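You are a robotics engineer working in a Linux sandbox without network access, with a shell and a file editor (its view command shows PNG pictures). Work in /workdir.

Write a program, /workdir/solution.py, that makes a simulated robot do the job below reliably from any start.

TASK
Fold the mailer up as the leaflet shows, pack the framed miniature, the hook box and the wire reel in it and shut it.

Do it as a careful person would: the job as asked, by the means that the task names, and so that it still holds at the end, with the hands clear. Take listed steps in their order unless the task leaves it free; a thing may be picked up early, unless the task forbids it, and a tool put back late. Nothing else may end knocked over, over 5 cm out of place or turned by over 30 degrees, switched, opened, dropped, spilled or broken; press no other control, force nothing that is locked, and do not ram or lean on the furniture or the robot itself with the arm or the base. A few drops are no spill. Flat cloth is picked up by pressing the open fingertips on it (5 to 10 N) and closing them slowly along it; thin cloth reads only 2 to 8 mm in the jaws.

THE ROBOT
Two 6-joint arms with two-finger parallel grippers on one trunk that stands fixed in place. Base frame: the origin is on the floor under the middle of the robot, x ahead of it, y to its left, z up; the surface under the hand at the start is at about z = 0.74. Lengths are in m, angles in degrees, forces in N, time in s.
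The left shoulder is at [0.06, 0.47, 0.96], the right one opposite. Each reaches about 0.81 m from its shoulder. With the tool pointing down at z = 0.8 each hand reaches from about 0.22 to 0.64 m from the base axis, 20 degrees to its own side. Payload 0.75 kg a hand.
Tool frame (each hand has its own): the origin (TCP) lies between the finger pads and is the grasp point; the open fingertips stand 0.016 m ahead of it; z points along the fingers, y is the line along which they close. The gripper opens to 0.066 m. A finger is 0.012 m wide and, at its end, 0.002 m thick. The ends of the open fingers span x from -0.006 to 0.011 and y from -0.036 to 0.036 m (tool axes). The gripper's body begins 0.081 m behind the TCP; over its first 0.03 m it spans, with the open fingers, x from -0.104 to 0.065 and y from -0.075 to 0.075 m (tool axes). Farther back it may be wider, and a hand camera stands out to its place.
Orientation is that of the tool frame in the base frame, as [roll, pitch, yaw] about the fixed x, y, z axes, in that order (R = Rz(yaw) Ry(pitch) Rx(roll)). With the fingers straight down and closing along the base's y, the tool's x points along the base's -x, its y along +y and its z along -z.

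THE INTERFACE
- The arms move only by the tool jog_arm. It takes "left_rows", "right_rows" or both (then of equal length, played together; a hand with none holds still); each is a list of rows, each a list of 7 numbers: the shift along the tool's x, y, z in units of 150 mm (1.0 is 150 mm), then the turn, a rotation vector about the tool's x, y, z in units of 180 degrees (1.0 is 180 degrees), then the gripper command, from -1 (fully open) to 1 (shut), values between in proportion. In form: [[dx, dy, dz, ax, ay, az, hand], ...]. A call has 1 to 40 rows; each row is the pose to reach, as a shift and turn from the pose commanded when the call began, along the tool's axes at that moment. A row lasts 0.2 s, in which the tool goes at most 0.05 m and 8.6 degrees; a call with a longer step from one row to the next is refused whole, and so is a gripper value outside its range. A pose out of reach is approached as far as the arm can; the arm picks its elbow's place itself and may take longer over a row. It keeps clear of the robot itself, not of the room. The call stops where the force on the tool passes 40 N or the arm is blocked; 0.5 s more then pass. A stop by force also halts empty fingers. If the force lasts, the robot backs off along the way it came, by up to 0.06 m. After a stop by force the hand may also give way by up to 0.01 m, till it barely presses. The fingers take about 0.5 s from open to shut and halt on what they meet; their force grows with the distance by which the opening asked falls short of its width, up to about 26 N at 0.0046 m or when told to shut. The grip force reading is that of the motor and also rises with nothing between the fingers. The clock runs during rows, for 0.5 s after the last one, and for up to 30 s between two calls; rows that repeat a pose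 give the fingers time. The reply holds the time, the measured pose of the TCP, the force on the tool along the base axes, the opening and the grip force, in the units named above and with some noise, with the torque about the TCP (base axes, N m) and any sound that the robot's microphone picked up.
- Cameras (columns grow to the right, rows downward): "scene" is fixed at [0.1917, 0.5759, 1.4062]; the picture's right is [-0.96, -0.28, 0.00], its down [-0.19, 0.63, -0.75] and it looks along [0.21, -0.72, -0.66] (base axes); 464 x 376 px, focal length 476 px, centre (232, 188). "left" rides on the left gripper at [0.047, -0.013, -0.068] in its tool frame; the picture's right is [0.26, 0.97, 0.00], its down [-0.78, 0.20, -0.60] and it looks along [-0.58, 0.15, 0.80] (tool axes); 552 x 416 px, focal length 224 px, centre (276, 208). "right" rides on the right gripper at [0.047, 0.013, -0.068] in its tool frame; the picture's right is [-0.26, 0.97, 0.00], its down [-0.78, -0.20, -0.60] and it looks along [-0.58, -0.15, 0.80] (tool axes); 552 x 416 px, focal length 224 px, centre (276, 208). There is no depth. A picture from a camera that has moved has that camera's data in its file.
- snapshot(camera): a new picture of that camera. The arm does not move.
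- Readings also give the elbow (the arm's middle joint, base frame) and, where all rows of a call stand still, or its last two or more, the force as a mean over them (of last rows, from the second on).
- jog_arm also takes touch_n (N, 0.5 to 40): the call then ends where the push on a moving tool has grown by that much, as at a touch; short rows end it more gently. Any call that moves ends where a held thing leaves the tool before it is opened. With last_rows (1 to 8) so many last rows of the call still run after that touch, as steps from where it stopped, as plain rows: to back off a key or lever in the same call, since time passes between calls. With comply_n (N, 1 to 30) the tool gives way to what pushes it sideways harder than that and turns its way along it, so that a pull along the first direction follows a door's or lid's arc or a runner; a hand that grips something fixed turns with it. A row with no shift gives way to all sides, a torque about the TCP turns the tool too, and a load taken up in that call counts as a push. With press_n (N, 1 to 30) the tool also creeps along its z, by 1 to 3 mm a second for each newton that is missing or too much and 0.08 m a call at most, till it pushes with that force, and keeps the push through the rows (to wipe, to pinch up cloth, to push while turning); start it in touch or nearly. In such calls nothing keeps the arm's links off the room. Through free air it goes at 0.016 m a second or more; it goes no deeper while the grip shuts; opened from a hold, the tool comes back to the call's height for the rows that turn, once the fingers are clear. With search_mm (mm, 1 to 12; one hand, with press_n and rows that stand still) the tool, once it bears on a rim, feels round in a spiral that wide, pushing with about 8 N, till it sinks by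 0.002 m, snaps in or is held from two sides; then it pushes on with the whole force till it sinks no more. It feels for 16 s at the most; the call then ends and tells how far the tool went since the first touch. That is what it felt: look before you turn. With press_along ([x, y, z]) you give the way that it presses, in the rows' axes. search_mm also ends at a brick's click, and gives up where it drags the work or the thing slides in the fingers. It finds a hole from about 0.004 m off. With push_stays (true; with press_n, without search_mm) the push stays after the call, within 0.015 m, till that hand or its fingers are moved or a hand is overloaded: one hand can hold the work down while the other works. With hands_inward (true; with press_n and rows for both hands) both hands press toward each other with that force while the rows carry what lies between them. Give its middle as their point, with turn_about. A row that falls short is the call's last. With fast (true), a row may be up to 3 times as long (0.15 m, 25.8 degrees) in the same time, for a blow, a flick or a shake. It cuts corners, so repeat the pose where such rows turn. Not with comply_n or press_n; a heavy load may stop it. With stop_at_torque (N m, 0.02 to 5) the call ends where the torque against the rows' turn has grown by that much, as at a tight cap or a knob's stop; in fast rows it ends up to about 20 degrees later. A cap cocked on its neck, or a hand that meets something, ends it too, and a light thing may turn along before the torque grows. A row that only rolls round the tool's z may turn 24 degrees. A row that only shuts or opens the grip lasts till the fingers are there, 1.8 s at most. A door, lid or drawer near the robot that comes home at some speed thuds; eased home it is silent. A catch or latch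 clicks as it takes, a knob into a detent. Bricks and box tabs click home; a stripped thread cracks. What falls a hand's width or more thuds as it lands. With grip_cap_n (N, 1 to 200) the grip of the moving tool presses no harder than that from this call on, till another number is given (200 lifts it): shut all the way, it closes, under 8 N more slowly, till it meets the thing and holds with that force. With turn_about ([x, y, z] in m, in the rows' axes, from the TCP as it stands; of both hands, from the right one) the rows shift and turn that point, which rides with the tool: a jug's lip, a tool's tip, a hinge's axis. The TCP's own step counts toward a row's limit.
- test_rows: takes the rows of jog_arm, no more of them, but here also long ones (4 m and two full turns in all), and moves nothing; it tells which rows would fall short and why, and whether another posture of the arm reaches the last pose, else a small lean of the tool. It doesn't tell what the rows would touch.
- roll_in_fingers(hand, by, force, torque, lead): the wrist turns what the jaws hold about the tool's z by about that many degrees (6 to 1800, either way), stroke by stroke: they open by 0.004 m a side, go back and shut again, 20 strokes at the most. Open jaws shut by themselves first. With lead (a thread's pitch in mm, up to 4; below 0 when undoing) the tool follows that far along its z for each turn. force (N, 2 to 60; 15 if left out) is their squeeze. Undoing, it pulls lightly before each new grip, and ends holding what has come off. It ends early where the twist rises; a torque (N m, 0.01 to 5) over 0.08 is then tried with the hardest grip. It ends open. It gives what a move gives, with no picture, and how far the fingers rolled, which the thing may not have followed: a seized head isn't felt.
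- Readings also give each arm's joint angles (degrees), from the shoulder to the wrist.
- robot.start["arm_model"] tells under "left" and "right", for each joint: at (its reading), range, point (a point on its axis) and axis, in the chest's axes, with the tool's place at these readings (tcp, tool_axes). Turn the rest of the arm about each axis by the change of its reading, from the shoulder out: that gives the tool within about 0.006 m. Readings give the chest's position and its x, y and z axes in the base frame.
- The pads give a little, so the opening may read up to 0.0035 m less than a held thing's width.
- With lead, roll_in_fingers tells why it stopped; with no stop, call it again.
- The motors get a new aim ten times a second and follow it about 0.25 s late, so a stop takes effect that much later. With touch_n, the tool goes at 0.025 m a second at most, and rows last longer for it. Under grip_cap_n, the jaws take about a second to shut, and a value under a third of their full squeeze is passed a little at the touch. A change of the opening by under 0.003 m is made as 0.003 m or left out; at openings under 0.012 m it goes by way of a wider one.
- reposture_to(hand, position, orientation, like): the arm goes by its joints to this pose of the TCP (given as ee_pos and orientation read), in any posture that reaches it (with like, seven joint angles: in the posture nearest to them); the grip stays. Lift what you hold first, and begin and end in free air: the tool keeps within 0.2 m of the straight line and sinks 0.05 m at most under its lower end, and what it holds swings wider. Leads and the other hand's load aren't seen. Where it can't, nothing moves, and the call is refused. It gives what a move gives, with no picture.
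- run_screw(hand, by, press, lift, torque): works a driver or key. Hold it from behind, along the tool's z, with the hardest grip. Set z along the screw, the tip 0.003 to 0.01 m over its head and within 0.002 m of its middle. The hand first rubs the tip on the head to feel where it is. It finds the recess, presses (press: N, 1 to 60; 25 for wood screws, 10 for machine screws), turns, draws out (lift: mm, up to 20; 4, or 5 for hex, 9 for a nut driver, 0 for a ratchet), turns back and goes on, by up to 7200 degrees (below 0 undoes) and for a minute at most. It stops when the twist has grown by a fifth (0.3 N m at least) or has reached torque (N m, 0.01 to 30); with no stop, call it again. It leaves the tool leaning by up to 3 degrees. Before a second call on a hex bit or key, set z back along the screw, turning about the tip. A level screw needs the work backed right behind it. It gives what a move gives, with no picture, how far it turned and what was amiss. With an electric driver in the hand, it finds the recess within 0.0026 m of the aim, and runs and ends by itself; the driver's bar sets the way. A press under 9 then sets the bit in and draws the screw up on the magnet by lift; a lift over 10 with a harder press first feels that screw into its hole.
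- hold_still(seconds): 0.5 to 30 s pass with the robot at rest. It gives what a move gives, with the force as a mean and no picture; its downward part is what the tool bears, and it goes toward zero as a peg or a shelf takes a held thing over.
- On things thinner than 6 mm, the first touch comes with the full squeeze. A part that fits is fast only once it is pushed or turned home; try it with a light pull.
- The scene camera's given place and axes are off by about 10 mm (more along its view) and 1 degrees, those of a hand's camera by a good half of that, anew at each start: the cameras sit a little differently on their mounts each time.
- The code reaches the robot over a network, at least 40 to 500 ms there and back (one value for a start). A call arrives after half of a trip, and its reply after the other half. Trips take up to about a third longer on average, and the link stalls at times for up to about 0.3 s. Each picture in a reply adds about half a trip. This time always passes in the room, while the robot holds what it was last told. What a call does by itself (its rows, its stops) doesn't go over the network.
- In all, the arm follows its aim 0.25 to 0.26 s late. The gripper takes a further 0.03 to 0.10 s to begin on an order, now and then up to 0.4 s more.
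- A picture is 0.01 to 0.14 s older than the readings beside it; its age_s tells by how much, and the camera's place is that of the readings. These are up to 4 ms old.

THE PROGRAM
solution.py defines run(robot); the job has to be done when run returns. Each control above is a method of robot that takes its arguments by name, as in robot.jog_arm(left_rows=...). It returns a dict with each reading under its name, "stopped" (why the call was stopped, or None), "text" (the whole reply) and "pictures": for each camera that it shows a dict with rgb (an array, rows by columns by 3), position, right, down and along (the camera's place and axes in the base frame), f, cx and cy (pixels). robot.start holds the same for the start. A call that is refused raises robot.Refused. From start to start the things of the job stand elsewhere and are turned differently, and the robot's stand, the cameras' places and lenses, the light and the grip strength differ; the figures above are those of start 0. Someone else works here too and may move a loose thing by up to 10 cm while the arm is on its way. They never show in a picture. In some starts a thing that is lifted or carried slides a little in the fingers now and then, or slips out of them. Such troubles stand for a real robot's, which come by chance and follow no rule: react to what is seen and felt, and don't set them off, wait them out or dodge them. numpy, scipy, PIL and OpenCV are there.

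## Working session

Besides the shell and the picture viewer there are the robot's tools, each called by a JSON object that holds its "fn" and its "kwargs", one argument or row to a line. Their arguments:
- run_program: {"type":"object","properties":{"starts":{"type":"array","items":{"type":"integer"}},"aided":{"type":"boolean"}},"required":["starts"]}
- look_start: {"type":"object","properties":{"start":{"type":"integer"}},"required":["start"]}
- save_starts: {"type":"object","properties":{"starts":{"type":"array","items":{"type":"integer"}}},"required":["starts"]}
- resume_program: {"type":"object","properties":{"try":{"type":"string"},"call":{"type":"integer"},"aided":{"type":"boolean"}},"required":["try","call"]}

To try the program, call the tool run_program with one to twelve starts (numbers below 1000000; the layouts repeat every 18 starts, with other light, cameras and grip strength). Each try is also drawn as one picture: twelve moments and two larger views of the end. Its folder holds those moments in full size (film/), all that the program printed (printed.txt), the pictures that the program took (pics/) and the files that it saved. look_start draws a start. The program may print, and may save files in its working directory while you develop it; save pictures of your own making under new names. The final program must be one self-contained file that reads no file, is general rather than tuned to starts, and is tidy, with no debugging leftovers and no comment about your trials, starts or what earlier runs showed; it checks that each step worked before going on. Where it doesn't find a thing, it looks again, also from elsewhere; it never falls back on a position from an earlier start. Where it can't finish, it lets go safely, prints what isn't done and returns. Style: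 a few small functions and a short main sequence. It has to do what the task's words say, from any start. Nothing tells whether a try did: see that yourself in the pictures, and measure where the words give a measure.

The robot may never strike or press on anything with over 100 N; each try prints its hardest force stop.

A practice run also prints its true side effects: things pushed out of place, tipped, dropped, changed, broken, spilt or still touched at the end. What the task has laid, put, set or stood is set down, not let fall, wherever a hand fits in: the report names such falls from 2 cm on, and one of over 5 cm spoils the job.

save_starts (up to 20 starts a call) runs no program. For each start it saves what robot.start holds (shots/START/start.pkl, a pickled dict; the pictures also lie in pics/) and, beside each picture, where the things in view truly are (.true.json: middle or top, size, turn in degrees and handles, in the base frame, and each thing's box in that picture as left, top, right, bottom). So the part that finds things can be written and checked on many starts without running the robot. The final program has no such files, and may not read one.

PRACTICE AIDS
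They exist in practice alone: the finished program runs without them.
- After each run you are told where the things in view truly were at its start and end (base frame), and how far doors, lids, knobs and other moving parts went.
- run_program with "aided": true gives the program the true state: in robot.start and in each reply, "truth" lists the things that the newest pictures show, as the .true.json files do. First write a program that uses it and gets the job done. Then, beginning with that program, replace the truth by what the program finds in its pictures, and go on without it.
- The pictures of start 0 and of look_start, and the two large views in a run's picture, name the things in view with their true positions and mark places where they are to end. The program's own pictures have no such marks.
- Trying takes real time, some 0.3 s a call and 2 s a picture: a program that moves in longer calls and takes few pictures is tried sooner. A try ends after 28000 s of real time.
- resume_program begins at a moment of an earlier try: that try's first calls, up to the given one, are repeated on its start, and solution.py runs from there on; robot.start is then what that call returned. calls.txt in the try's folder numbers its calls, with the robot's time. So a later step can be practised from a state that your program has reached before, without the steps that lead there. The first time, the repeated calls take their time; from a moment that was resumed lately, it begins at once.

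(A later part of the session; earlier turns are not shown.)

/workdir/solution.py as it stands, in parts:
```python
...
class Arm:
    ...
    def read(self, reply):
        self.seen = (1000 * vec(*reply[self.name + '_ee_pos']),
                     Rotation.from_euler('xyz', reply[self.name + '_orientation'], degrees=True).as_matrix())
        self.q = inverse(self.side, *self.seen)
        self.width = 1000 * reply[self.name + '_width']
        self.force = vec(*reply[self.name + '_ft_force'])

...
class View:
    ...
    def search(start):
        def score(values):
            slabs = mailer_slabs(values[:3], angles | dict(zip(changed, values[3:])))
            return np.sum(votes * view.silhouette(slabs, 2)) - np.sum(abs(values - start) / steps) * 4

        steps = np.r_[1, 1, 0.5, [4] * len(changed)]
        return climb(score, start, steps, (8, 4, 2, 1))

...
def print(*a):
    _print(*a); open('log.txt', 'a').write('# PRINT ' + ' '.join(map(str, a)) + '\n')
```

```bash
cd /workdir && cat src/p4*.py; cat src/dev.py; cat ed.py
```

```text
# ---------------------------------------------------------------- packing

HAND_CORNERS = np.array([[65, 0, -82], [0, 76, -85], [0, -76, -85], *[[-104, y, z] for y in (-22, 22) for z in (-112, -152)]])


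def carry_path(arm, name, turn):
    """Poses from the grasp on a thing, turned so from its place in the box, round the lid to that place."""
    thing, start, s = THINGS[name], arm.in_frame(placed(arm.job.things[name])[1])[0], arm.side
    (x, y), beside = thing.place, min(320, 235 + abs(turn))
    stops = np.array([(*start[:2], 8, turn), (*start[:2], 44, turn), (start[0], s * max(abs(start[1]), beside), 44, turn),
                      (20, s * beside, 44, 0), (x - 16, s * 235, 44, 0), (x - 16, s * 200, 92, 0), (x - 16, y, 92, 0),
                      (x - 6, y, 80, 0), (x - 4, y, 26, 0), (x, y, CARD + 8, 0)])
    steps = [*stops[:2], *np.linspace(*stops[2:4], 2 + int(abs(turn) / 10)), *stops[4:]]
    return [(step[:3], rot(Z, step[3]) @ arm.hand(0, thing.lean, 180)) for step in steps]


def lane(arm):
    """A place beside the box where the hand has room to turn."""
    return vec(10, 345 * arm.side, 130)


def ease(arm, path, room):
    """The least margin of the joints, and of the hand from the leaflet, the mailer and the robot's stand."""
    (axes, origin), (p, R) = placed(arm.job.spot), path[0]
    path = [(q, R) for q in np.linspace(lane(arm), p + 80 * Z, 5)] + path
    joints = np.array([arm.joints(p, R) for p, R in path])
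    if abs(np.diff(joints, axis=0)).max() > 2:
        return -99
    corners = np.vstack([p + HAND_CORNERS @ R.T for p, R in path[:-5]])
    in_base = corners @ axes.T + origin
    margins = [room_at(room, in_base), np.max(in_base[:, ::2] - (170, 845), 1),
               np.max(abs(corners) - (56, 105, 66), 1), np.max(abs(corners - 58 * X) - (8, 148, 230), 1)]
    return min(np.min(margins) / 3, *map(joint_room, joints))


def plan_carry(arm, name):
    """The easiest path, or None where the thing lies out of reach."""
    job, round_thing = arm.job, len(THINGS[name].outline) > 4
    room = room_map(cv2.morphologyEx(job.table, cv2.MORPH_CLOSE, np.ones((25, 25))))
    turns = (job.things[name][2] - job.spot[2]) % 180 + np.arange(-360, 181, 20 if round_thing else 180)
    paths = {turn: carry_path(arm, name, turn) for turn in turns}
    margins = {turn: ease(arm, path, room) for turn, path in paths.items()}
    turn = max(turns, key=lambda turn: min(margins[turn], 10) - abs(turn) / 100)
    return paths[turn] if margins[turn] > 2 else None


def search_thing(job, name):
    """Look over both sides of the table and into the box, beginning where the thing was last seen."""
    first = job.left if job.things.pop(name, Y)[1] > 0 else job.right
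    for arm in first, job.other(first):
        arm.park()
        for view in chain([snap(arm)], overview(arm), peek_in_box(arm)):
            spot = spot_thing(view, name)
            if spot is not None:
                job.things[name] = spot
                break
        arm.park()
        if name in job.things:
            return
    raise Trouble(f'the {name} is not in sight')


def peek_in_box(arm):
    arm.park()
    for y in (60, -20):
        arm.travel(vec(-25, y * arm.side, 140), arm.hand(0, 20), OPEN)
        yield snap(arm)


def hover(arm, name, p, R):
    """Go above the thing and look at it once more; tells whether it still lies as it did."""
    job = arm.job
    arm.travel(lane(arm), R, OPEN)
    arm.go((p + 80 * Z, R))
    spot = spot_thing(snap(arm), name)
    if spot is None:
        search_thing(job, name)
        return False
    moved, job.things[name] = np.linalg.norm((spot - job.things[name])[:2]), spot
    return moved < 15


def drag_thing(arm, name):
    """Press on the thing and draw it toward the place beside the box."""
    def top():
        return arm.in_frame(placed(arm.job.things[name])[1])[0] + THINGS[name].height * Z

    p = top()
    away = p - arm.in_frame(vec(60, 470 * arm.side, 0))[0]
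    turn = rot(Z, np.degrees(np.arctan2(away[1], away[0])))
    R = next((turn @ arm.hand(0, k) for k in range(10, 45, 5) if arm.joints(p, turn @ arm.hand(0, k))[1] < np.radians(60)),
             turn @ arm.hand(0, 45))
    if hover(arm, name, p, R):
        p = top()
        arm.go((p + 12 * Z, R, 16))
        arm.go((p,), (p, R, None, -5 * Z), step=5)
        to = p + 75 * unit((vec(60, 330 * arm.side, 0) - p) * (1, 1, 0))
        arm.go((to, R, None, -5 * Z), (to,), (to + 70 * Z, R, OPEN), step=10)
        arm.job.things[name][:2] += (placed(arm.job.spot)[0] @ (to - p))[:2]


def holds(arm, name):
    return abs(arm.width + 1 - THINGS[name].width) < 5


def carry(arm, name, path):
    """Take the thing along the path into the box; if that fails with it in the hand, put it back."""
    arm.go((path[0][0] + 22 * Z, path[0][1]))
    arm.go(path[0], step=6)
    if arm.lag()[2] > 4:
        raise Trouble(f'the fingers came down on the {name}')
    arm.jaws(THINGS[name].width + 3)
    arm.jaws(0)
    done = 1
    try:
        for end, step in ((2, 10), (len(path) - 5, 20), (len(path) - 3, 20), (len(path) - 1, 10), (len(path), 5)):
            if not holds(arm, name):
                raise Trouble(f'the {name} is not in the fingers')
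            arm.go(*path[done:end], step=step)
            done = end
        if not holds(arm, name) or arm.lag()[2] > 9:
            raise Trouble(f'the {name} did not go down into the box')
    except Trouble:
        if holds(arm, name):
            arm.go(*path[:done][::-1], step=15)
            arm.jaws(OPEN)
        raise
    arm.jaws(min(OPEN, THINGS[name].width + 6))
    arm.go(*path[-2:-5:-1], step=12)
    arm.go(path[-5])


def withdraw(arm):
    p, R = arm.pose(arm.goal)
    arm.go((vec(p[0], p[1], max(p[2], 100)), R), (lane(arm),))
    arm.park()


def pack(job, name):
    for _ in range(8):
        if name not in job.things:
            search_thing(job, name)
        if in_box(job, job.things[name]):
            return
        arm = job.left if job.left.in_frame(placed(job.things[name])[1])[0][1] > 0 else job.right
        look(arm)
        try:
            path = plan_carry(arm, name)
            if path is None:
                drag_thing(arm, name)
            elif hover(arm, name, *path[0]):
                carry(arm, name, plan_carry(arm, name) or path)
                job.things[name] = job.spot
            withdraw(arm)
        except Trouble as trouble:
            print(trouble)
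            arm.draw_back(70, OPEN)
            withdraw(arm)
            search_thing(job, name)
    raise Trouble(f'the {name} cannot be picked up')


# ---------------------------------------------------------------- the steps

def survey(job):
    """Calibrate both arms on the flat blank, and find the things and the free table."""
    start_views = [View(arm, job.robot.start['pictures'][arm.name]) for arm in job.arms]
    job.spot = search_mailer(start_views, job.spot, {})
    views, tips, fits = list(overview(job.right)), {}, []
    for arm in job.arms:
        own = []
        for p, R in calibration_poses(arm):
            arm.travel(p, R, OPEN)
            own.append(snap(arm))
        tips[arm] = find_fingertips(own)
        values, support = calibrate(own, {arm: tips[arm]}, align(arm, own[::2], job.spot), (20, 12, 8, 5, 3))
        if support < 90 * len(own):
            raise Trouble('the flat blank is not seen well enough')
        job.spot = values[:3]
        fits.append(values)
        views += own + (list(overview(arm)) if arm is job.left else [])
    job.spot = calibrate(views, tips, np.r_[(fits[0][:3] + fits[1][:3]) / 2, fits[0][3:], fits[1][3:]], (8, 5, 3, 3))[0][:3]
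    job.table = map_table(views, job.spot)
    for name in THINGS:
        spots = [spot for spot in (spot_thing(view, name) for view in views) if spot is not None]
        if spots:
            job.things[name] = min(spots, key=lambda spot: np.linalg.norm((spots - spot)[:, :2], axis=1).sum())
    for arm in job.arms[::-1]:
        arm.park()


def panel(arm, name):
    return name if name in PANELS else f'{arm.name} {name}'


def expect(arm, angles):
    """Tell the next look which bends may have come about; paired panels are those on this arm's side."""
    arm.job.expected |= {panel(arm, name): angle for name, angle in angles.items()}


def bend(arm, action, least, expected):
    """Do the action, and again if need be, till the first of the expected panels is seen bent by at least that angle."""
    job, name = arm.job, panel(arm, next(iter(expected)))
    for tries in range(4):
        if tries or job.angles[name] < least:
            look(arm)
        if job.angles[name] >= least:
            return
        if tries < 3:
            expect(arm, expected)
            try:
                action(arm)
            except Trouble as trouble:
                print(trouble)
                let_go(arm)
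    raise Trouble(f'the {name} panel is not bent far enough')


@contextmanager
def held(arm, hold, *where):
    """This hand holds the mailer while the other one works."""
    look(arm)
    hold(arm, *where)
    yield arm.job.other(arm)
    let_go(arm)


def bring_within_reach(job):
    if any(arm.lean_to_reach(vec(80, 105 * arm.side, 0), 15) > 22 for arm in job.arms):
        arm = min(job.arms, key=lambda arm: arm.joints(CARD * Z, arm.hand())[1])
        look(arm)
        drag_blank(arm)
        job.other(arm).park()


def fold_back_ears(job):
    for holder in job.right, job.left:
        with held(holder, hold_base) as arm:
            bend(arm, fold_back_ear, 75, {'back ear': 92})


def start_walls(job):
    """With the lid off the table, there is room to slide the mailer to where both arms reach all of it."""
    left, right = job.arms
    if job.angles['back'] < 20:
        with held(left, hold_base, 0, 45):
            bend(right, lambda arm: bend_back_wall(arm, 62), 20, {'back': 30})
    if job.angles['front'] < 16:
        take_back_ear(right)
        slide_to(right, better_spot(job, job.angles))
        let_go(right)
        look(left)
        bend(right, start_front_wall, 16, {'front': 30})
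    with held(left, hold_base, -22, 45, 22):
        bend(right, lambda arm: bend_back_wall(arm, 93), 42, {'back': 50})


def raise_front_wall(job):
    with held(job.left, hold_base, 28, 28, 8, 18) as arm:
        bend(arm, fold_front_wall, 76, {'front': 86, 'left front ear': -3, 'right front ear': -3})
        bend(arm, start_side_flap, 11, {'inner wall': 22, 'wall top': 3})
    with held(job.right, hold_base, 0, 25) as arm:
        bend(arm, start_side_flap, 11, {'inner wall': 22, 'wall top': 3})


def fold_front_ears(job):
    for holder in job.arms:
        with held(holder, hold_front_wall) as arm:
            bend(arm, fold_front_ear, 75, {'front ear': 92})
            if arm is job.left:
                steer_front_wall(holder, 94)
                job.expected = {'front': 89}


def roll_side_wall(arm):
    """The hand ends pinching the double wall; tells whether the tabs clicked."""
    bend(arm, raise_side_wall, 30, {'outer wall': 44, 'wall top': 6, 'inner wall': 38})
    expect(arm, {'outer wall': 50, 'wall top': 48, 'inner wall': 38})
    crease_wall_top(arm)
    look(arm)
    expect(arm, ROLLED)
    return roll_wall(arm)


ROLLED = {'outer wall': 90, 'wall top': 80, 'inner wall': 99}


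def is_rolled(arm):
    return arm.job.angles[arm.name + ' outer wall'] > 78


def roll_side_walls(job):
    left, right = job.arms
    clicked = dict.fromkeys(job.arms, False)
    if is_rolled(left):
        look(left)
        press_wall_top(left)
    else:
        with held(right, raise_back_wall):
            clicked[left] = roll_side_wall(left)
    if not is_rolled(right):
        job.angles |= job.expected
        clicked[right] = roll_side_wall(right)
    for arm in job.arms:
        let_go(arm)
    for arm in job.arms[::-1]:
        expect(arm, ROLLED)
        look(arm)
        if not is_rolled(arm):
            raise Trouble(f'the {arm.name} side wall did not lock')
        if not clicked[arm]:
            press_wall_top(arm)
            let_go(arm)


def pack_things(job):
    for name in THINGS:
        pack(job, name)


def fold_lid_flaps(job):
    with held(job.left, press_wall_top) as arm:
        bend(arm, crease_tuck, 40, {'tuck': 58, 'lid': 2})
        bend(arm, fold_wing, 78, {'wing': 94, 'lid': -3})
    with held(job.right, press_wall_top) as arm:
        bend(arm, fold_wing, 78, {'wing': 94, 'lid': -3})


def close_lid(job):
    with held(job.left, press_wall_top) as arm:
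        bend(arm, tip_lid, 25, {'lid': 35})
        bend(arm, shut_lid, 82, {'lid': 90, 'tuck': 90})


STEPS = {'look the table over': survey,
         'bring the blank within reach': bring_within_reach,
         'fold the back ears': fold_back_ears,
         'start the front and back walls': start_walls,
         'raise the front wall': raise_front_wall,
         'fold the front ears': fold_front_ears,
         'roll the side walls over': roll_side_walls,
         'pack the things': pack_things,
         'fold the lid wings and the tuck flap': fold_lid_flaps,
         'shut the lid': close_lid}


def hands_off(job):
    for arm in job.arms:
        for move in let_go, Arm.park:
            try:
                move(arm)
                break
            except Trouble as trouble:
                print(trouble)


def attempt(job, step):
    """Try a step up to three times; tells whether it worked."""
    for _ in range(3):
        try:
            step(job)
            return True
        except Trouble as trouble:
            print(trouble)
            hands_off(job)
    return False


def run(robot):
    job, to_do = Job(robot), list(STEPS)
    while to_do and attempt(job, STEPS[to_do[0]]):
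        to_do.pop(0)
    print('Not done: ' + ', '.join(to_do) if to_do else 'The mailer is folded, packed and shut.')


# ================================================================ development harness
import pickle, sys, time, traceback, base64
np.set_printoptions(precision=1, suppress=True, linewidth=200)
def short(n):
    if not n.startswith('mailer '): return None
    n = n[7:].replace('lid wing', 'wing')
    return {'front wall': 'front', 'back wall': 'back', 'tuck flap': 'tuck'}.get(n, n)
def tiny(n): return n if ' ' not in n else n[0].upper() + {'outer wall': 'o', 'wall top': 't', 'inner wall': 'i', 'front ear': 'fe', 'back ear': 'be', 'wing': 'w'}[n.split(' ', 1)[1]]
def ints(v): return ','.join(str(int(round(x))) for x in v)
class Spy:
    def __init__(s, robot):
        s.r, s.start, s.Refused = robot, robot.start, robot.Refused
        s.n, s.job, s.angles, s.told, s.spots, s.toldspots, s.shots, s.clock = 0, None, {}, {}, {}, {}, [], robot.start['clock']
        open('log.txt', 'w'); s.log = open('log.txt', 'a', buffering=1); s.note(robot.start)
    def note(s, r):
        s.clock = r.get('clock', s.clock)
        for t in r.get('truth', []):
            if 'now' in t: s.angles[short(t['name'])] = t['now']
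            elif not short(t['name']): s.spots[t['name']] = vec(t['centre'][0] * 1000, t['centre'][1] * 1000, t['yaw'] + 90 * (t['name'] == 'mailer'), t['centre'][2] * 1000 - TABLE, t.get('tilt', 0))
    def changes(s):
        o = []
        for n, a in s.angles.items():
            if abs(a - s.told.get(n, 0)) > 1.5: o.append(f'{tiny(n)}={a:.0f}'); s.told[n] = a
        for n, p in s.spots.items():
            if abs(p - s.toldspots.get(n, 0 * p)).max() > 1.5:
                s.toldspots[n] = p
                if s.job: axes, origin = placed(s.job.spot); p = np.r_[(axes.T @ (vec(p[0], p[1], 0) - origin))[:2], p[2] - s.job.spot[2], p[3:]]
                o.append(f'{n[0].upper()}[{ints(p)}]')
        return ' '.join(o)
    def __getattr__(s, name):
        def call(**kw):
            f, who = sys._getframe(1), []
            while f:
                if f.f_code.co_name not in ('call', 'play', 'run', '<genexpr>', '<listcomp>', '<lambda>', 'stage') and f.f_globals is globals(): who.append(f.f_code.co_name)
                f = f.f_back
            who = '/'.join(who[:3][::-1])
            try: r = getattr(s.r, name)(**kw)
            except s.Refused as e:
                s.n += 1; s.log.write(f'{s.n} {who} REFUSED {e}\n'); raise
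            s.n += 1; s.note(r); o = ''
            if name == 'snapshot':
                c = kw['camera']
                s.shots.append(dict(n=s.n, cam=c, who=who, pic={k: v for k, v in r['pictures'][c].items() if k != 'rgb'}, angles=dict(s.angles), spots=dict(s.spots), seen=[t['name'] for t in r.get('truth', [])],
                                    belief=(s.job.spot.copy(), dict(s.job.angles), dict(s.job.things)), expected=dict(s.job.expected)))
                pickle.dump(s.shots, open('shots.pkl', 'wb'))
            elif s.job:
                for a in s.job.arms:
                    if a.name + '_rows' in kw or (name == 'hold_still' and kw['seconds'] > 0.6 and a.gap < 60):
                        a.read(r); o += f' {a.name[0].upper()}[{ints(a.pose()[0])}] e[{ints(a.lag())}] F[{ints(placed(s.job.spot)[0].T @ a.force)}] w{a.width:.0f}'
                        if joint_room(a.q) < 2: o += f' Q[{ints(np.degrees(a.q))}]'
                o += ''.join(' !' + l[:150] for l in r['text'].split('\n') if l.strip() and not l.startswith(('stops so far', 'clock', 'left_', 'right_', 'chest', 'left joints', 'right joints')))
            c = s.changes()
            if not (name == 'hold_still' and not o and not c): s.log.write(f'{s.n} t{s.clock:.0f} {who}{o} {c}\n')
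            return r
        return call
def say(job, *a):
    t = ' '.join(map(str, a)); job.robot.log.write('# ' + t + '\n')


# ---- truth-checked looks, stage saves
USE_TRUTH, RESUME, LAST = False, None, 99
def believed(job, spot):
    """a true spot in the frame that the calibration settled on"""
    (A, a), (B, b) = placed(job.frames[0]), placed(job.frames[1])
    return vec(*(B @ A.T @ (placed(spot)[1] - a) + b)[:2], spot[2] + job.frames[1][2] - job.frames[0][2])
real_look = look
def look(arm):
    job, spy = arm.job, arm.job.robot
    expected, before = dict(job.expected), dict(job.angles)
    spy.context = dict(expected=expected)
    if type(spy.r).__name__ == 'Fake':
        job.angles |= job.expected; job.expected = {}; return
    try: real_look(arm)
    except Trouble:
        if not USE_TRUTH: raise
        say(job, 'LOOK FAILED'); job.expected = {}
    if 'mailer' not in spy.spots: return
    true, seen = believed(job, spy.spots['mailer']), [short(n) for n in spy.shots[-1]['seen']]
    e = job.spot - true; bad = {n: (job.angles[n], spy.angles[n]) for n in seen if n in spy.angles and abs(job.angles[n] - spy.angles[n]) > 5}
    wrong = np.linalg.norm(e[:2]) > 3 or abs(e[2]) > 1.5
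    say(job, 'look err', e, *[f'{tiny(n)} {a:.0f}/{b:.0f}' for n, (a, b) in bad.items()], 'WRONG' * int(wrong))
    if USE_TRUTH:
        if wrong: job.spot = true
        for n in seen:
            if n in spy.angles and (n in expected or job.angles[n] or abs(spy.angles[n]) > 3): job.angles[n] = spy.angles[n]
        for n in expected:
            if n not in seen: job.angles[n] = expected[n]
def save(job, k):
    spy = job.robot; job.robot = None
    pickle.dump((spy.n, k, pickle.dumps(job.__dict__ | dict(arms=None, left=job.left.__dict__ | dict(job=None), right=job.right.__dict__ | dict(job=None))), spy.angles, spy.spots), open(f'stage{k}.pkl', 'wb')); job.robot = spy
def run(robot):
    spy = Spy(robot); first = 0
    pickle.dump(robot.start, open('start.pkl', 'wb'))
    if RESUME:
        n, first, state, spy.angles, spy.spots = pickle.loads(RESUME); state = pickle.loads(state); spy.n = n; spy.note(robot.start)
        job = Job.__new__(Job); job.__dict__.update(state); job.robot = spy
        for h in 'left', 'right':
            arm = Arm.__new__(Arm); arm.__dict__.update(state[h]); arm.job = job; setattr(job, h, arm)
        job.arms = job.left, job.right
    else: job = Job(spy)
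    spy.job = job
    for k, (name, step) in list(enumerate(STEPS.items()))[first:LAST + 1]:
        if k: save(job, k)
        say(job, '=====', k, name); t = time.process_time()
        for i in range(TRIES):
            try: step(job); break
            except Trouble as e:
                print(k, 'TROUBLE', e); hands_off(job)
        else: break
        if k == 0 and 'mailer' in spy.spots: job.frames = spy.spots['mailer'].copy(), job.spot.copy()
        say(job, 'state', *[f'{tiny(n)}={a:.0f}' for n, a in spy.angles.items() if abs(a) > 1], 'spot', job.spot, f'cpu {time.process_time() - t:.0f}')
    save(job, 99)
TRIES = 3
_print = print
def print(*a):
    _print(*a); open('log.txt', 'a').write('# PRINT ' + ' '.join(map(str, a)) + '\n')
"""tiny edit helper"""
def sub(f,*pairs):
    f=f'/workdir/src/{f}.py'; s=open(f).read()
    for a,b in zip(pairs[::2],pairs[1::2]):
        assert s.count(a)==1,(s.count(a),a); s=s.replace(a,b)
    open(f,'w').write(s)
def redef(f,name,text):
    """replace a top-level function"""
    import re
    f=f'/workdir/src/{f}.py'; s=open(f).read(); m=re.search(r'^def '+name+r'\(.*?(?=^\S|\Z)(?<=\n)',s+'\n\n',re.S|re.M)
    i=s.index(f'def {name}('); m=re.search(r'\n\n\n(?=\S)',s[i:]); j=i+m.start() if m else len(s.rstrip('\n'))
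    s=s[:i]+text.strip('\n')+s[j:] if text else s[:i]+s[j+3:]
    open(f,'w').write(s)
```

```bash
cd /workdir && python3 - <<'E'
import re
s=open('runs/056_start6/solution.py').read()
for name in ['hold_side_wall','tip_lid','shut_lid','fold_lid_flaps','close_lid','crease_tuck','fold_wing','on_lid','roll_side_walls','raise_back_wall']:
    ms=[m for m in re.finditer(r'^def '+name+r'\(',s,re.M)]
    if not ms: print('--',name,'none'); continue
    i=ms[-1].start(); m=re.search(r'\n\n\n(?=\S)|\n(?=def )',s[i:]); print(s[i:i+m.start()] if m else s[i:i+1500]); print()
E
cat lg.sh res.sh; cat dry.py; cat clr2.py; ls v/*.py
```

```text
def hold_side_wall(arm):
    pinch(arm, vec(-22, arm.side * WALL_Y, 48), arm.hand(0, 24), 9.5, 10)

def tip_lid(arm):
    """Push the lid over from behind, so that it rests leaning over the box."""
    R = arm.hand(18, 0, 90 * arm.side)
    arm.travel(on_lid(arm, -18) + 110 * Z, R, 0)
    arm.go((on_lid(arm, -18),))
    arm.go(*[(on_lid(arm, a),) for a in np.linspace(-10, 66, 9)], step=8)
    arm.job.wait(5)
    arm.go(*[(on_lid(arm, a),) for a in (50, 35, 20)], (on_lid(arm, 20) + 70 * Z,), step=12)
    arm.park()

def shut_lid(arm):
    """Cradle the lid's front edge between the fingers, squeeze the tuck flap in behind the front wall, and press."""
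    s, start = arm.side, max(arm.job.angles['lid'] + 5, 42)

    def push(lid, lean, gap=OPEN, down=0):
        return finger(on_lid(arm, lid), arm.hand(12, lean, 90 * s), gap, s, -down * Z)

    def cradle(lid, tuck):
        across = on_lid(arm, lid) - on_lid(arm, lid, 0) - rot(Y, -lid) @ (rot(Y, -tuck) @ vec(CARD / 2, 0, 38) - X * CARD / 2)
        return push(lid, np.degrees(np.arctan2(across[2], across[0])), np.linalg.norm(across))

    p, R, gap, _ = cradle(start, 45)
    arm.travel(p + 60 * Z, R, gap)
    arm.go((p,), step=8)
    for tuck in (65, 80, 95, 110, 120):
        arm.go(cradle(start, tuck), step=5)
    for lid in np.linspace(start, 68, 4)[1:]:
        arm.go(cradle(lid, 120 - max(0, lid - 60)), step=5)
    arm.go(push(70, 35, 55), push(74, 10), step=5)
    arm.go(push(80, -10), push(90, -14), push(93, -14, down=4), step=5)
    arm.job.wait(10)
    arm.go(push(85, -14), push(70, -14), step=4)
    arm.job.wait(10)
    arm.park()

def fold_lid_flaps(job):
    with held(job.left, hold_side_wall) as arm:
        bend(arm, crease_tuck, 40, {'tuck': 58, 'lid': 2})
        bend(arm, fold_wing, 84, {'wing': 94, 'lid': 5})
    with held(job.right, hold_side_wall) as arm:
        bend(arm, fold_wing, 84, {'wing': 94, 'lid': 5})

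def close_lid(job):
    with held(job.left, press_wall_top) as arm:
        bend(arm, tip_lid, 25, {'lid': 35})
        bend(arm, shut_lid, 82, {'lid': 90, 'tuck': 90})

def crease_tuck(arm):
    """Pinch the upright tuck flap at its corner and turn it about its crease."""
    hinge = LID_HINGE + LID_LENGTH * Z
    R = arm.hand(68, 0, -90 * arm.side)
    p = vec(0, 72 * arm.side, 36)
    pinch(arm, hinge + p, R, CARD)

    def arc(a):
        return hinge + rot(Y, -a) @ (p + 8 * R[:, 2]), rot(Y, -a) @ R

    arm.go(*[arc(a) for a in np.linspace(0, 100, 11)[1:]], step=8)
    arm.job.wait(4)
    arm.go(*[arc(a) for a in np.linspace(100, 60, 5)[1:]], step=8)
    let_go(arm)

def fold_wing(arm):
    s = arm.side

    def arc(a):
        y, x = polar(36, a) + polar(np.interp(a, [0, 60], [8, 3]), a - 90)
        R = arm.hand(50, np.interp(a, [0, 60, 160], [-12, 0, 30]))
        return vec(BASE_X - x, s * (LID_Y + y), 100), R, 0

    p, R = arc(-22)[:2]
    arm.travel(p + vec(0, 70 * s, 70), R, 0)
    arm.go((p + vec(0, 45 * s, 0),), arc(-22))
    over_bend(arm, arc, 0, 158)
    arm.draw_back(70)
    arm.park()

def on_lid(arm, lid, back=20):
    """A point on the lid's outer face, so far back from the tuck flap's crease."""
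    return LID_HINGE + rot(Y, -lid) @ vec(CARD / 2, 15 * arm.side, LID_LENGTH - back)

def roll_side_walls(job):
    left, right = job.arms
    clicked = dict.fromkeys(job.arms, False)
    if is_rolled(left):
        look(left)
        hold_side_wall(left)
    else:
        with held(right, raise_back_wall):
            clicked[left] = roll_side_wall(left)
    if not is_rolled(right):
        job.angles |= job.expected
        clicked[right] = roll_side_wall(right)
    for arm in job.arms:
        let_go(arm)
    for arm in job.arms[::-1]:
        job.expected |= {f'{arm.name} {name}': angle for name, angle in ROLLED.items()}
        look(arm)
        if not is_rolled(arm):
            raise Trouble(f'the {arm.name} side wall did not lock')
        if not clicked[arm]:
            press_wall_top(arm)
            let_go(arm)

def raise_back_wall(arm):
    """The hand keeps its hold, for the wall would spring back."""
    steer_back_wall(arm, take_back_ear(arm), (arm.job.angles['back'], 0), (90, 0))
    arm.job.angles['back'] = 89

#!/bin/bash
# lg.sh RUN FROM [TO]: log without the parking moves
sed -n "/===== $2/,/===== ${3:-99}/p" runs/$1/log.txt | grep -vE "^[0-9]+ t[0-9]+ [a-z_]+/park/(go|travel|settle)( [LR]\[[^ ]*\] e[^ ]* F[^ ]* w[0-9]+)? *$" | grep -vE "draw_back/(go|jaws) [LR][^ ]* e[^ ]* F[^ ]* w[0-9]+ *$" | grep -vE "/travel [LR][^ ]* e\[-?[0-3],-?[0-3],-?[0-3]\] F[^ ]* w[0-9]+ *$" | sed -E 's/^([0-9]+) t[0-9]+ ([a-z_<>]+\/)?/\1 /' | cut -c1-${W:-170}
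#!/bin/bash
# res.sh RUN STAGE [LAST] [override.py]: build solution.py for a resume; prints the call number
python3 - "$@" <<'P'
import sys,pickle
run,k=sys.argv[1:3]; b=open(f'/workdir/runs/{run}/stage{k}.pkl','rb').read()
import zlib,base64
o=f"import zlib\nRESUME=zlib.decompress(base64.b64decode({base64.b64encode(zlib.compress(b))!r}))\nLAST={sys.argv[3] if len(sys.argv)>3 else 99}\n"
if len(sys.argv)>4: o+=open(sys.argv[4]).read()
open('/workdir/v/res.py','w').write(o); print('call',pickle.loads(b)[0])
P
./build.sh src/dev.py v/res.py
"""dry run over layouts: python3 dry.py 0 1 2"""
import sys,os,subprocess,numpy as np,pickle
sys.path.insert(0,'/workdir'); import fake
src=''.join(open(f'/workdir/src/{f}.py').read() for f in ('p1','p2','p3','p4','dev','stub'))
open('/tmp/dry_solution.py','w').write(src)
os.makedirs('/tmp/fk',exist_ok=True); os.chdir('/tmp/fk')
for n in map(int,sys.argv[1:]):
    G=fake.load('/tmp/dry_solution.py'); r=fake.Fake(n,G); G['run'](r); W={}; P={}
    for side,q,gap,who,*_ in G['TRACE']:
        m=G['joint_room'](q)
        if m<W.get((who,side),(3,))[0]: W[who,side]=m,np.degrees(q).round().astype(int).tolist()
        p,R=G['forward'](side,q); c=p+np.array([[65,0,-82],[-104,0,-112],[-104,0,-152],[0,76,-85],[0,-76,-85],[0,0,-235],[0,0,16]])@R.T
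        m=np.max((c[:,::2]-(165,838)),1).min()
        if m<P.get((who,side),12): P[who,side]=m
    print(n,'clock',round(r.clock),*[f'\n   J {k[0]} {k[1]} {v[0]:.0f} {v[1]}' for k,v in W.items()],*[f'\n   P {k[0]} {k[1]} {v:.0f}' for k,v in P.items()])
    pickle.dump(G['TRACE'],open(f'/tmp/fk/trace{n}.pkl','wb'))
"""clearance of the hand's parts along a dry-run trace"""
exec(open('/workdir/off.py').read())
from scipy.spatial import cKDTree
from functools import lru_cache
def loft(secs,st=4.):
    P=[]
    for (d0,*a),(d1,*b) in zip(secs,secs[1:]):
        for t in np.linspace(0,1,int(np.ceil((d1-d0)/st))+1):
            x0,x1,y0,y1=np.array(a)*(1-t)+np.array(b)*t; d=d0+(d1-d0)*t
            xs=np.linspace(x0,x1,int(abs(x1-x0)/st)+2); ys=np.linspace(y0,y1,int(abs(y1-y0)/st)+2)
            for i,x in enumerate(xs):
                for j,y in enumerate(ys):
                    if t in (0,1) or i in (0,len(xs)-1) or j in (0,len(ys)-1): P.append((x,y,16-d))
    return np.array(P)
@lru_cache(None)
def handpts(side,w):
    H={}; w=w/2
    for n,s in (('f+',1),('f-',-1)):
        P=loft([(0,-2,8,w,w+2),(30,-15,19,w+1,w+19),(58,-28,29,w+4,w+29),(65,-23,23,w+4,w+29),(85,-23,23,w+6,w+30)],4.)*[1,s,1]
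        H['tip'+n[1]]=P[P[:,2]>0]; H[n]=P[P[:,2]<=0]
    c=-13*side
    H['rail']=loft([(85,-25,25,-76,76),(109,-25,25,-76,76)],6.); H['cam']=loft([(82,40,68,c-11,c+11),(105,25,68,c-11,c+11)],5.)
    H['motor']=loft([(109,-43,20,-22,22),(150,-43,20,-24,24),(235,-40,35,-38,38)],8.); H['brk']=loft([(112,-104,-43,-22,22),(152,-104,-43,-22,22)],7.)
    return H
def cloud(side,q,gap,spot):
    p,R=forward(side,q); A,o=placed(spot); H={n:(P@R.T+p-o)@A for n,P in handpts(side,round(gap)).items()}
    pts,ax,_=links(q); sh=vec(60,470*side,960); el,wr=pts[2]+sh,pts[3]+sh; a=unit(el-wr); u=unit(np.cross(a,Z+.01)); v=np.cross(a,u)
    H['fore']=(np.array([wr+(el-wr)*t+33*(np.cos(f)*u+np.sin(f)*v) for t in np.linspace(0,1,20) for f in np.linspace(0,6.28,12)])-o)@A
    return H
def pdist(P,name,F):
    R,t=F[name]; L=(P-t)@R; Q=PANELS[name].outline[:,:2]; E=np.roll(Q,-1,0)-Q
    D=L[:,None,:2]-Q; s=np.clip((D*E).sum(2)/(E*E).sum(1),0,1); de=np.linalg.norm(D-s[...,None]*E,axis=2).min(1)
    ins=((E[:,0]*D[...,1]-E[:,1]*D[...,0])>=0).all(1)
    return np.hypot(np.where(ins,0,de),np.maximum(abs(L[:,2])-1.5,0))
def clear(H,ang,skip=(),other=None,tips=False):
    F=panel_frames(ang); out=[]
    for n,P in H.items():
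        if n[:3]=='tip' and not tips: continue
        if n[:3]!='tip' and n[0]!='f' or n=='fore': out.append((P[:,2].min(),n,'table'))
        for m in PANELS:
            if m not in skip: out.append((pdist(P,m,F).min(),n,m))
    if other is not None:
        for k,Q in other.items():
            T=cKDTree(Q)
            for n,P in H.items(): out.append((T.query(P[::2],distance_upper_bound=60)[0].min(),n,'other '+k))
    return sorted(out)
def show(o,k=3): return '; '.join(f'{a}-{b} {d:.0f}' for d,a,b in o[:k])
def drawing(Hs,ang,sc=1.1,views=((0,1),(1,2),(0,2)),size=(480,420)):
    F=panel_frames(ang); T=[]
    for a,b in views:
        im=np.full((*size,3),255,'u1'); f=lambda P:np.int32(np.c_[size[1]/2+P[:,a]*sc*(-1 if a==1 else 1),(size[0]/2 if b==1 else size[0]-20)-P[:,b]*sc])
        for H,c in zip(Hs,((200,120,0),(0,0,220),(0,150,0),(150,0,150))):
            for P in H.values(): cv2.polylines(im,[cv2.convexHull(f(P))],True,c,1,cv2.LINE_AA)
        for n,(R,t) in F.items(): cv2.polylines(im,[f(PANELS[n].outline@R.T+t)],True,(0,0,0),1,cv2.LINE_AA)
        T.append(im)
    return np.hstack(T)
if __name__=='__main__':
    T=pickle.load(open(f'/tmp/fk/trace{sys.argv[1]}.pkl','rb')); last=None; acc={}
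    def flush():
        o=sorted((d,*k) for k,d in acc.items() if d<(25 if k[1].startswith('other') else 8))
        if o: print(last,show(o,6))
    for side,q,gap,who,spot,ang,exp,oq,og in T[::2]:
        if len(sys.argv)>2 and not any(k in who for k in sys.argv[2:]): continue
        if (who,side)!=last: flush(); acc={}; last=who,side
        H=cloud(side,q,gap,spot); free='park' in who
        for d,a,b in clear(H,ang|exp if free else ang,skip=() if free else exp,other=cloud(-side,oq,og,spot),tips=free): acc[a,b]=min(d,acc.get((a,b),99))
    flush()
v/an_lift.py
v/ev_l2.py
v/ev_looks.py
v/ev_things.py
v/ev_things2.py
v/gl.py
v/lv.py
v/maps.py
v/o.py
v/place.py
v/plan.py
v/res.py
v/sv.py
v/wb.py
v/x_lift.py
```

```bash
cd /workdir && for s in 0 2 4 9 14 15 16 17; do echo "== $s"; grep -E '^# (=====|PRINT|state)' runs/058_start$s/log.txt | cut -c1-200; done
```

```text
== 0
# ===== 0 look the table over
# state spot [343.2 -89.9  -1.4] cpu 9
# ===== 1 bring the blank within reach
# state spot [343.2 -89.9  -1.4] cpu 0
# ===== 2 fold the back ears
# state Lbe=91 Rbe=89 spot [345.4 -88.9  -2.2] cpu 1
# ===== 3 start the front and back walls
# state Lbe=91 Rbe=89 back=46 front=30 spot [366.3 -18.6  -0.9] cpu 1
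# ===== 4 raise the front wall
# state Lt=7 Li=17 Lbe=91 Rbe=89 Lfe=-4 Rt=2 Ri=22 back=46 front=83 Rfe=-4 spot [364.8 -17.4  -0.8] cpu 1
# ===== 5 fold the front ears
# state Lt=7 Li=17 Lbe=91 Rbe=89 Lfe=90 Rt=2 Ri=21 back=44 front=84 Rfe=92 spot [368.1 -18.4  -1.2] cpu 1
# ===== 6 roll the side walls over
# state Lo=90 Lt=81 Li=98 Lbe=90 Rbe=90 Lfe=90 Rt=80 Ri=99 Ro=90 back=89 front=89 Rfe=90 spot [369.1 -18.7  -1.1] cpu 2
# ===== 7 pack the things
# state Lo=90 Lt=81 Li=98 Lbe=90 Rbe=90 Lfe=90 Rt=80 Ri=99 Ro=90 back=89 front=89 Rfe=90 spot [369.1 -18.6  -1.2] cpu 3
# ===== 8 fold the lid wings and the tuck flap
# PRINT the right arm does not reach
# PRINT 8 TROUBLE the right arm does not reach
# PRINT the right arm does not reach
# PRINT the right arm does not reach
# PRINT the right arm does not reach
# PRINT 8 TROUBLE the right wing panel is not bent far enough
# PRINT the right arm does not reach
# PRINT the right arm does not reach
# PRINT the right arm does not reach
# PRINT 8 TROUBLE the right wing panel is not bent far enough
== 2
# ===== 0 look the table over
# state spot [343.4  -5.4   4.4] cpu 7
# ===== 1 bring the blank within reach
# state spot [343.4  -5.4   4.4] cpu 0
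# ===== 2 fold the back ears
# state Rbe=91 Lbe=92 spot [343.9  -1.2   5.8] cpu 1
# ===== 3 start the front and back walls
# state Rbe=90 Lbe=92 back=47 front=32 spot [370.2 -16.3  -1.3] cpu 1
# ===== 4 raise the front wall
# state Ri=22 Rt=2 Rbe=90 Rfe=-6 Lbe=92 Lt=4 back=46 Lfe=-6 front=84 Li=19 spot [371.4 -15.8  -1.1] cpu 1
# ===== 5 fold the front ears
# state Ri=22 Rt=2 Rbe=90 Rfe=88 Lbe=92 Lt=4 back=44 Lfe=90 front=84 Li=19 spot [372.5 -17.2  -1.4] cpu 1
# ===== 6 roll the side walls over
# PRINT 6 TROUBLE the left side wall did not lock
# PRINT 6 TROUBLE the right arm was stopped: stopped in row 1 (right hand): the force on the tool passed its limit at 44 N (the readings are from after the stop); the commanded pose is now the measure
# PRINT 6 TROUBLE no card between the fingers
== 4
# ===== 0 look the table over
# PRINT 0 TROUBLE the flat blank is not seen well enough
# PRINT 0 TROUBLE the flat blank is not seen well enough
# state spot [ 355.9 -112.6   19.7] cpu 12
# ===== 1 bring the blank within reach
# state spot [ 355.9 -112.6   19.7] cpu 0
# ===== 2 fold the back ears
# state Rbe=92 Lbe=92 spot [ 356.4 -112.3   20.2] cpu 2
# ===== 3 start the front and back walls
# PRINT 3 TROUBLE the mailer is not in sight
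# PRINT 3 TROUBLE the mailer is not in sight
# state Rbe=90 Lbe=92 front=32 back=44 spot [367.9 -18.3  -1.9] cpu 4
# ===== 4 raise the front wall
# state Lt=5 Li=21 Rbe=90 Lbe=92 front=32 back=43 spot [368.8 -18.5  -2.5] cpu 1
# ===== 5 fold the front ears
# PRINT 5 TROUBLE no card between the fingers
# PRINT 5 TROUBLE no card between the fingers
# PRINT 5 TROUBLE no card between the fingers
== 9
# ===== 0 look the table over
# state spot [319.6 -88.3   2.8] cpu 7
# ===== 1 bring the blank within reach
# state spot [319.6 -88.3   2.8] cpu 0
# ===== 2 fold the back ears
# state Lbe=92 Rbe=91 spot [319.4 -88.7   3.1] cpu 1
# ===== 3 start the front and back walls
# state Lbe=92 back=47 Rbe=89 front=30 spot [370.7 -50.6   0.8] cpu 1
# ===== 4 raise the front wall
# state Lbe=92 Lt=1 Li=22 Ri=22 Lfe=-10 Rt=1 back=46 Rbe=89 Rfe=-10 front=85 spot [371.  -52.5   1.2] cpu 1
# ===== 5 fold the front ears
# state Lbe=92 Lt=1 Li=22 Ri=21 Lfe=92 Rt=1 back=44 Rbe=89 Rfe=89 front=85 spot [374.7 -57.5  -0.5] cpu 1
# ===== 6 roll the side walls over
# state Lo=90 Lbe=90 Lt=83 Li=96 Ri=98 Lfe=90 Rt=81 back=89 Ro=90 Rbe=90 Rfe=90 front=89 spot [383.  -54.5  -1.9] cpu 3
# ===== 7 pack the things
# state Lo=90 Lbe=90 Lt=83 Li=96 Ri=98 Lfe=90 Rt=81 back=89 Ro=90 Rbe=90 Rfe=90 front=89 spot [383.4 -54.8  -2. ] cpu 2
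# ===== 8 fold the lid wings and the tuck flap
# PRINT the right arm does not reach
# PRINT 8 TROUBLE the right wing panel is not bent far enough
# PRINT the right arm does not reach
# PRINT the right arm does not reach
# PRINT the right arm does not reach
# PRINT 8 TROUBLE the right wing panel is not bent far enough
# PRINT the right arm does not reach
# PRINT the right arm does not reach
# PRINT the right arm does not reach
# PRINT 8 TROUBLE the right wing panel is not bent far enough
== 14
# ===== 0 look the table over
# state spot [ 411.7 -101.5  -39.6] cpu 7
# ===== 1 bring the blank within reach
# state spot [380. -15.   0.] cpu 0
# ===== 2 fold the back ears
# PRINT the right arm does not reach
# PRINT the right arm does not reach
# state Rbe=95 Lbe=91 spot [384.  -27.8 -33.5] cpu 3
# ===== 3 start the front and back walls
# state front=27 Rbe=90 back=46 Lbe=91 spot [400.3 -95.5  12.8] cpu 2
# ===== 4 raise the front wall
# state front=85 Lfe=-9 Rbe=90 Ri=21 Rt=2 Rfe=-9 Li=27 back=44 Lbe=91 spot [401.9 -97.1  13. ] cpu 1
# ===== 5 fold the front ears
# state front=85 Lfe=90 Rbe=90 Ri=21 Rt=2 Rfe=90 Li=27 back=43 Lbe=91 spot [401.7 -95.1  13.3] cpu 1
# ===== 6 roll the side walls over
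# PRINT 6 TROUBLE the right side wall did not lock
# PRINT 6 TROUBLE the right side wall did not lock
# state front=89 Lfe=90 Lo=90 Rbe=90 Lt=84 Ri=99 Rt=80 Rfe=90 Ro=90 Li=96 back=89 Lbe=90 spot [ 367.3 -106.9   12.9] cpu 6
# ===== 7 pack the things
# PRINT 7 TROUBLE the framed miniature cannot be picked up
# PRINT 7 TROUBLE the framed miniature cannot be picked up
# PRINT 7 TROUBLE the framed miniature cannot be picked up
== 15
# ===== 0 look the table over
# state spot [ 329.2 -146.9    3. ] cpu 8
# ===== 1 bring the blank within reach
# state spot [ 329.2 -146.9    3. ] cpu 0
# ===== 2 fold the back ears
# PRINT the left arm was stopped: stopped in row 4 (right hand): the force on the tool passed its limit at 40 N (the readings are from after the stop); the commanded pose is now the measured one
# state Lbe=92 Rbe=95 spot [ 331.1 -146.2    2.7] cpu 1
# ===== 3 start the front and back walls
# state Lbe=92 front=31 Rbe=91 back=47 spot [365.1 -51.7  -2.8] cpu 2
# ===== 4 raise the front wall
# PRINT 4 TROUBLE the left inner wall panel is not bent far enough
# state Lt=8 Li=14 Rt=2 Lbe=92 Ri=23 front=82 Rbe=90 back=45 spot [368.3 -51.7  -3. ] cpu 3
# ===== 5 fold the front ears
# state Lt=8 Lfe=86 Li=14 Rt=2 Lbe=92 Ri=23 Rfe=92 front=83 Rbe=90 back=43 spot [370.1 -51.8  -2.6] cpu 1
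# ===== 6 roll the side walls over
# state Lo=90 Lt=83 Lfe=90 Li=97 Rt=80 Lbe=90 Ri=99 Ro=90 Rfe=90 front=89 Rbe=90 back=89 spot [372.8 -49.   -2.4] cpu 4
# ===== 7 pack the things
# state Lo=90 Lt=83 Lfe=90 Li=97 Rt=80 Lbe=90 Ri=99 Ro=90 Rfe=90 front=89 Rbe=90 back=89 spot [373.8 -49.6  -2.2] cpu 1
# ===== 8 fold the lid wings and the tuck flap
# state Lo=90 Lt=83 Lfe=90 Li=96 Rt=84 Lbe=90 Ri=95 Ro=90 Rfe=90 front=90 Rbe=90 Rw=3 lid=6 back=91 tuck=53 Lw=6 spot [323.6 -44.2  -2.5] cpu 2
# ===== 9 shut the lid
# PRINT the right arm does not reach
# PRINT the right arm does not reach
# PRINT the right arm does not reach
# PRINT 9 TROUBLE the lid panel is not bent far enough
# PRINT the right arm does not reach
# PRINT the right arm does not reach
# PRINT the right arm does not reach
# PRINT 9 TROUBLE the lid panel is not bent far enough
# PRINT the right arm does not reach
# PRINT 9 TROUBLE the lid panel is not bent far enough
== 16
# ===== 0 look the table over
# state spot [ 341.3 -101.     9.5] cpu 7
# ===== 1 bring the blank within reach
# state spot [ 341.3 -101.     9.5] cpu 0
# ===== 2 fold the back ears
# state Rbe=92 Lbe=90 spot [ 341.1 -101.9    8.9] cpu 1
# ===== 3 start the front and back walls
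# state Rbe=89 Lbe=90 back=45 front=31 spot [ 367.8 -102.2   -1.3] cpu 1
# ===== 4 raise the front wall
# state Ri=10 Rt=12 Rbe=89 Lt=1 Lbe=90 Li=20 Rfe=-10 Lfe=-10 back=45 front=85 spot [ 369.2 -104.4   -1. ] cpu 1
# ===== 5 fold the front ears
# state Ri=10 Rt=12 Rbe=89 Lt=1 Lbe=90 Li=20 Rfe=86 Lfe=90 back=43 front=85 spot [ 370.  -104.2   -1. ] cpu 1
# ===== 6 roll the side walls over
# state Ri=97 Rt=82 Rbe=90 Ro=90 Lo=90 Lt=80 Lbe=90 Li=99 Rfe=90 Lfe=90 back=89 front=89 spot [ 373.1 -105.1   -1.6] cpu 3
# ===== 7 pack the things
# PRINT 7 TROUBLE the framed miniature cannot be picked up
# PRINT 7 TROUBLE the framed miniature cannot be picked up
# PRINT 7 TROUBLE the framed miniature cannot be picked up
== 17
# ===== 0 look the table over
# state spot [ 348.9 -123.1    0.4] cpu 7
# ===== 1 bring the blank within reach
# state spot [ 348.9 -123.1    0.4] cpu 0
# ===== 2 fold the back ears
# state Rbe=90 Lbe=93 spot [ 348.6 -121.9    0.5] cpu 1
# ===== 3 start the front and back walls
# state Rbe=90 Lbe=93 back=46 front=31 spot [ 369.8 -100.3   -1.1] cpu 1
# ===== 4 raise the front wall
# state Ri=22 Rt=2 Lt=4 Li=16 Rbe=90 Lbe=93 Lfe=-6 back=45 Rfe=-6 front=82 spot [370.9 -98.9  -0.8] cpu 1
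# ===== 5 fold the front ears
# state Ri=22 Rt=2 Lt=4 Li=16 Rbe=89 Lbe=93 Lfe=87 back=43 Rfe=90 front=84 spot [ 369.9 -100.6   -0.6] cpu 1
# ===== 6 roll the side walls over
# state Ri=99 Rt=80 Lt=81 Ro=90 Lo=90 Li=99 Rbe=90 Lbe=90 Lfe=90 back=89 Rfe=90 front=89 spot [ 371.7 -103.     0.4] cpu 3
# ===== 7 pack the things
# PRINT 7 TROUBLE the framed miniature is not in sight
# PRINT 7 TROUBLE the framed miniature is not in sight
# PRINT 7 TROUBLE the framed miniature is not in sight
```

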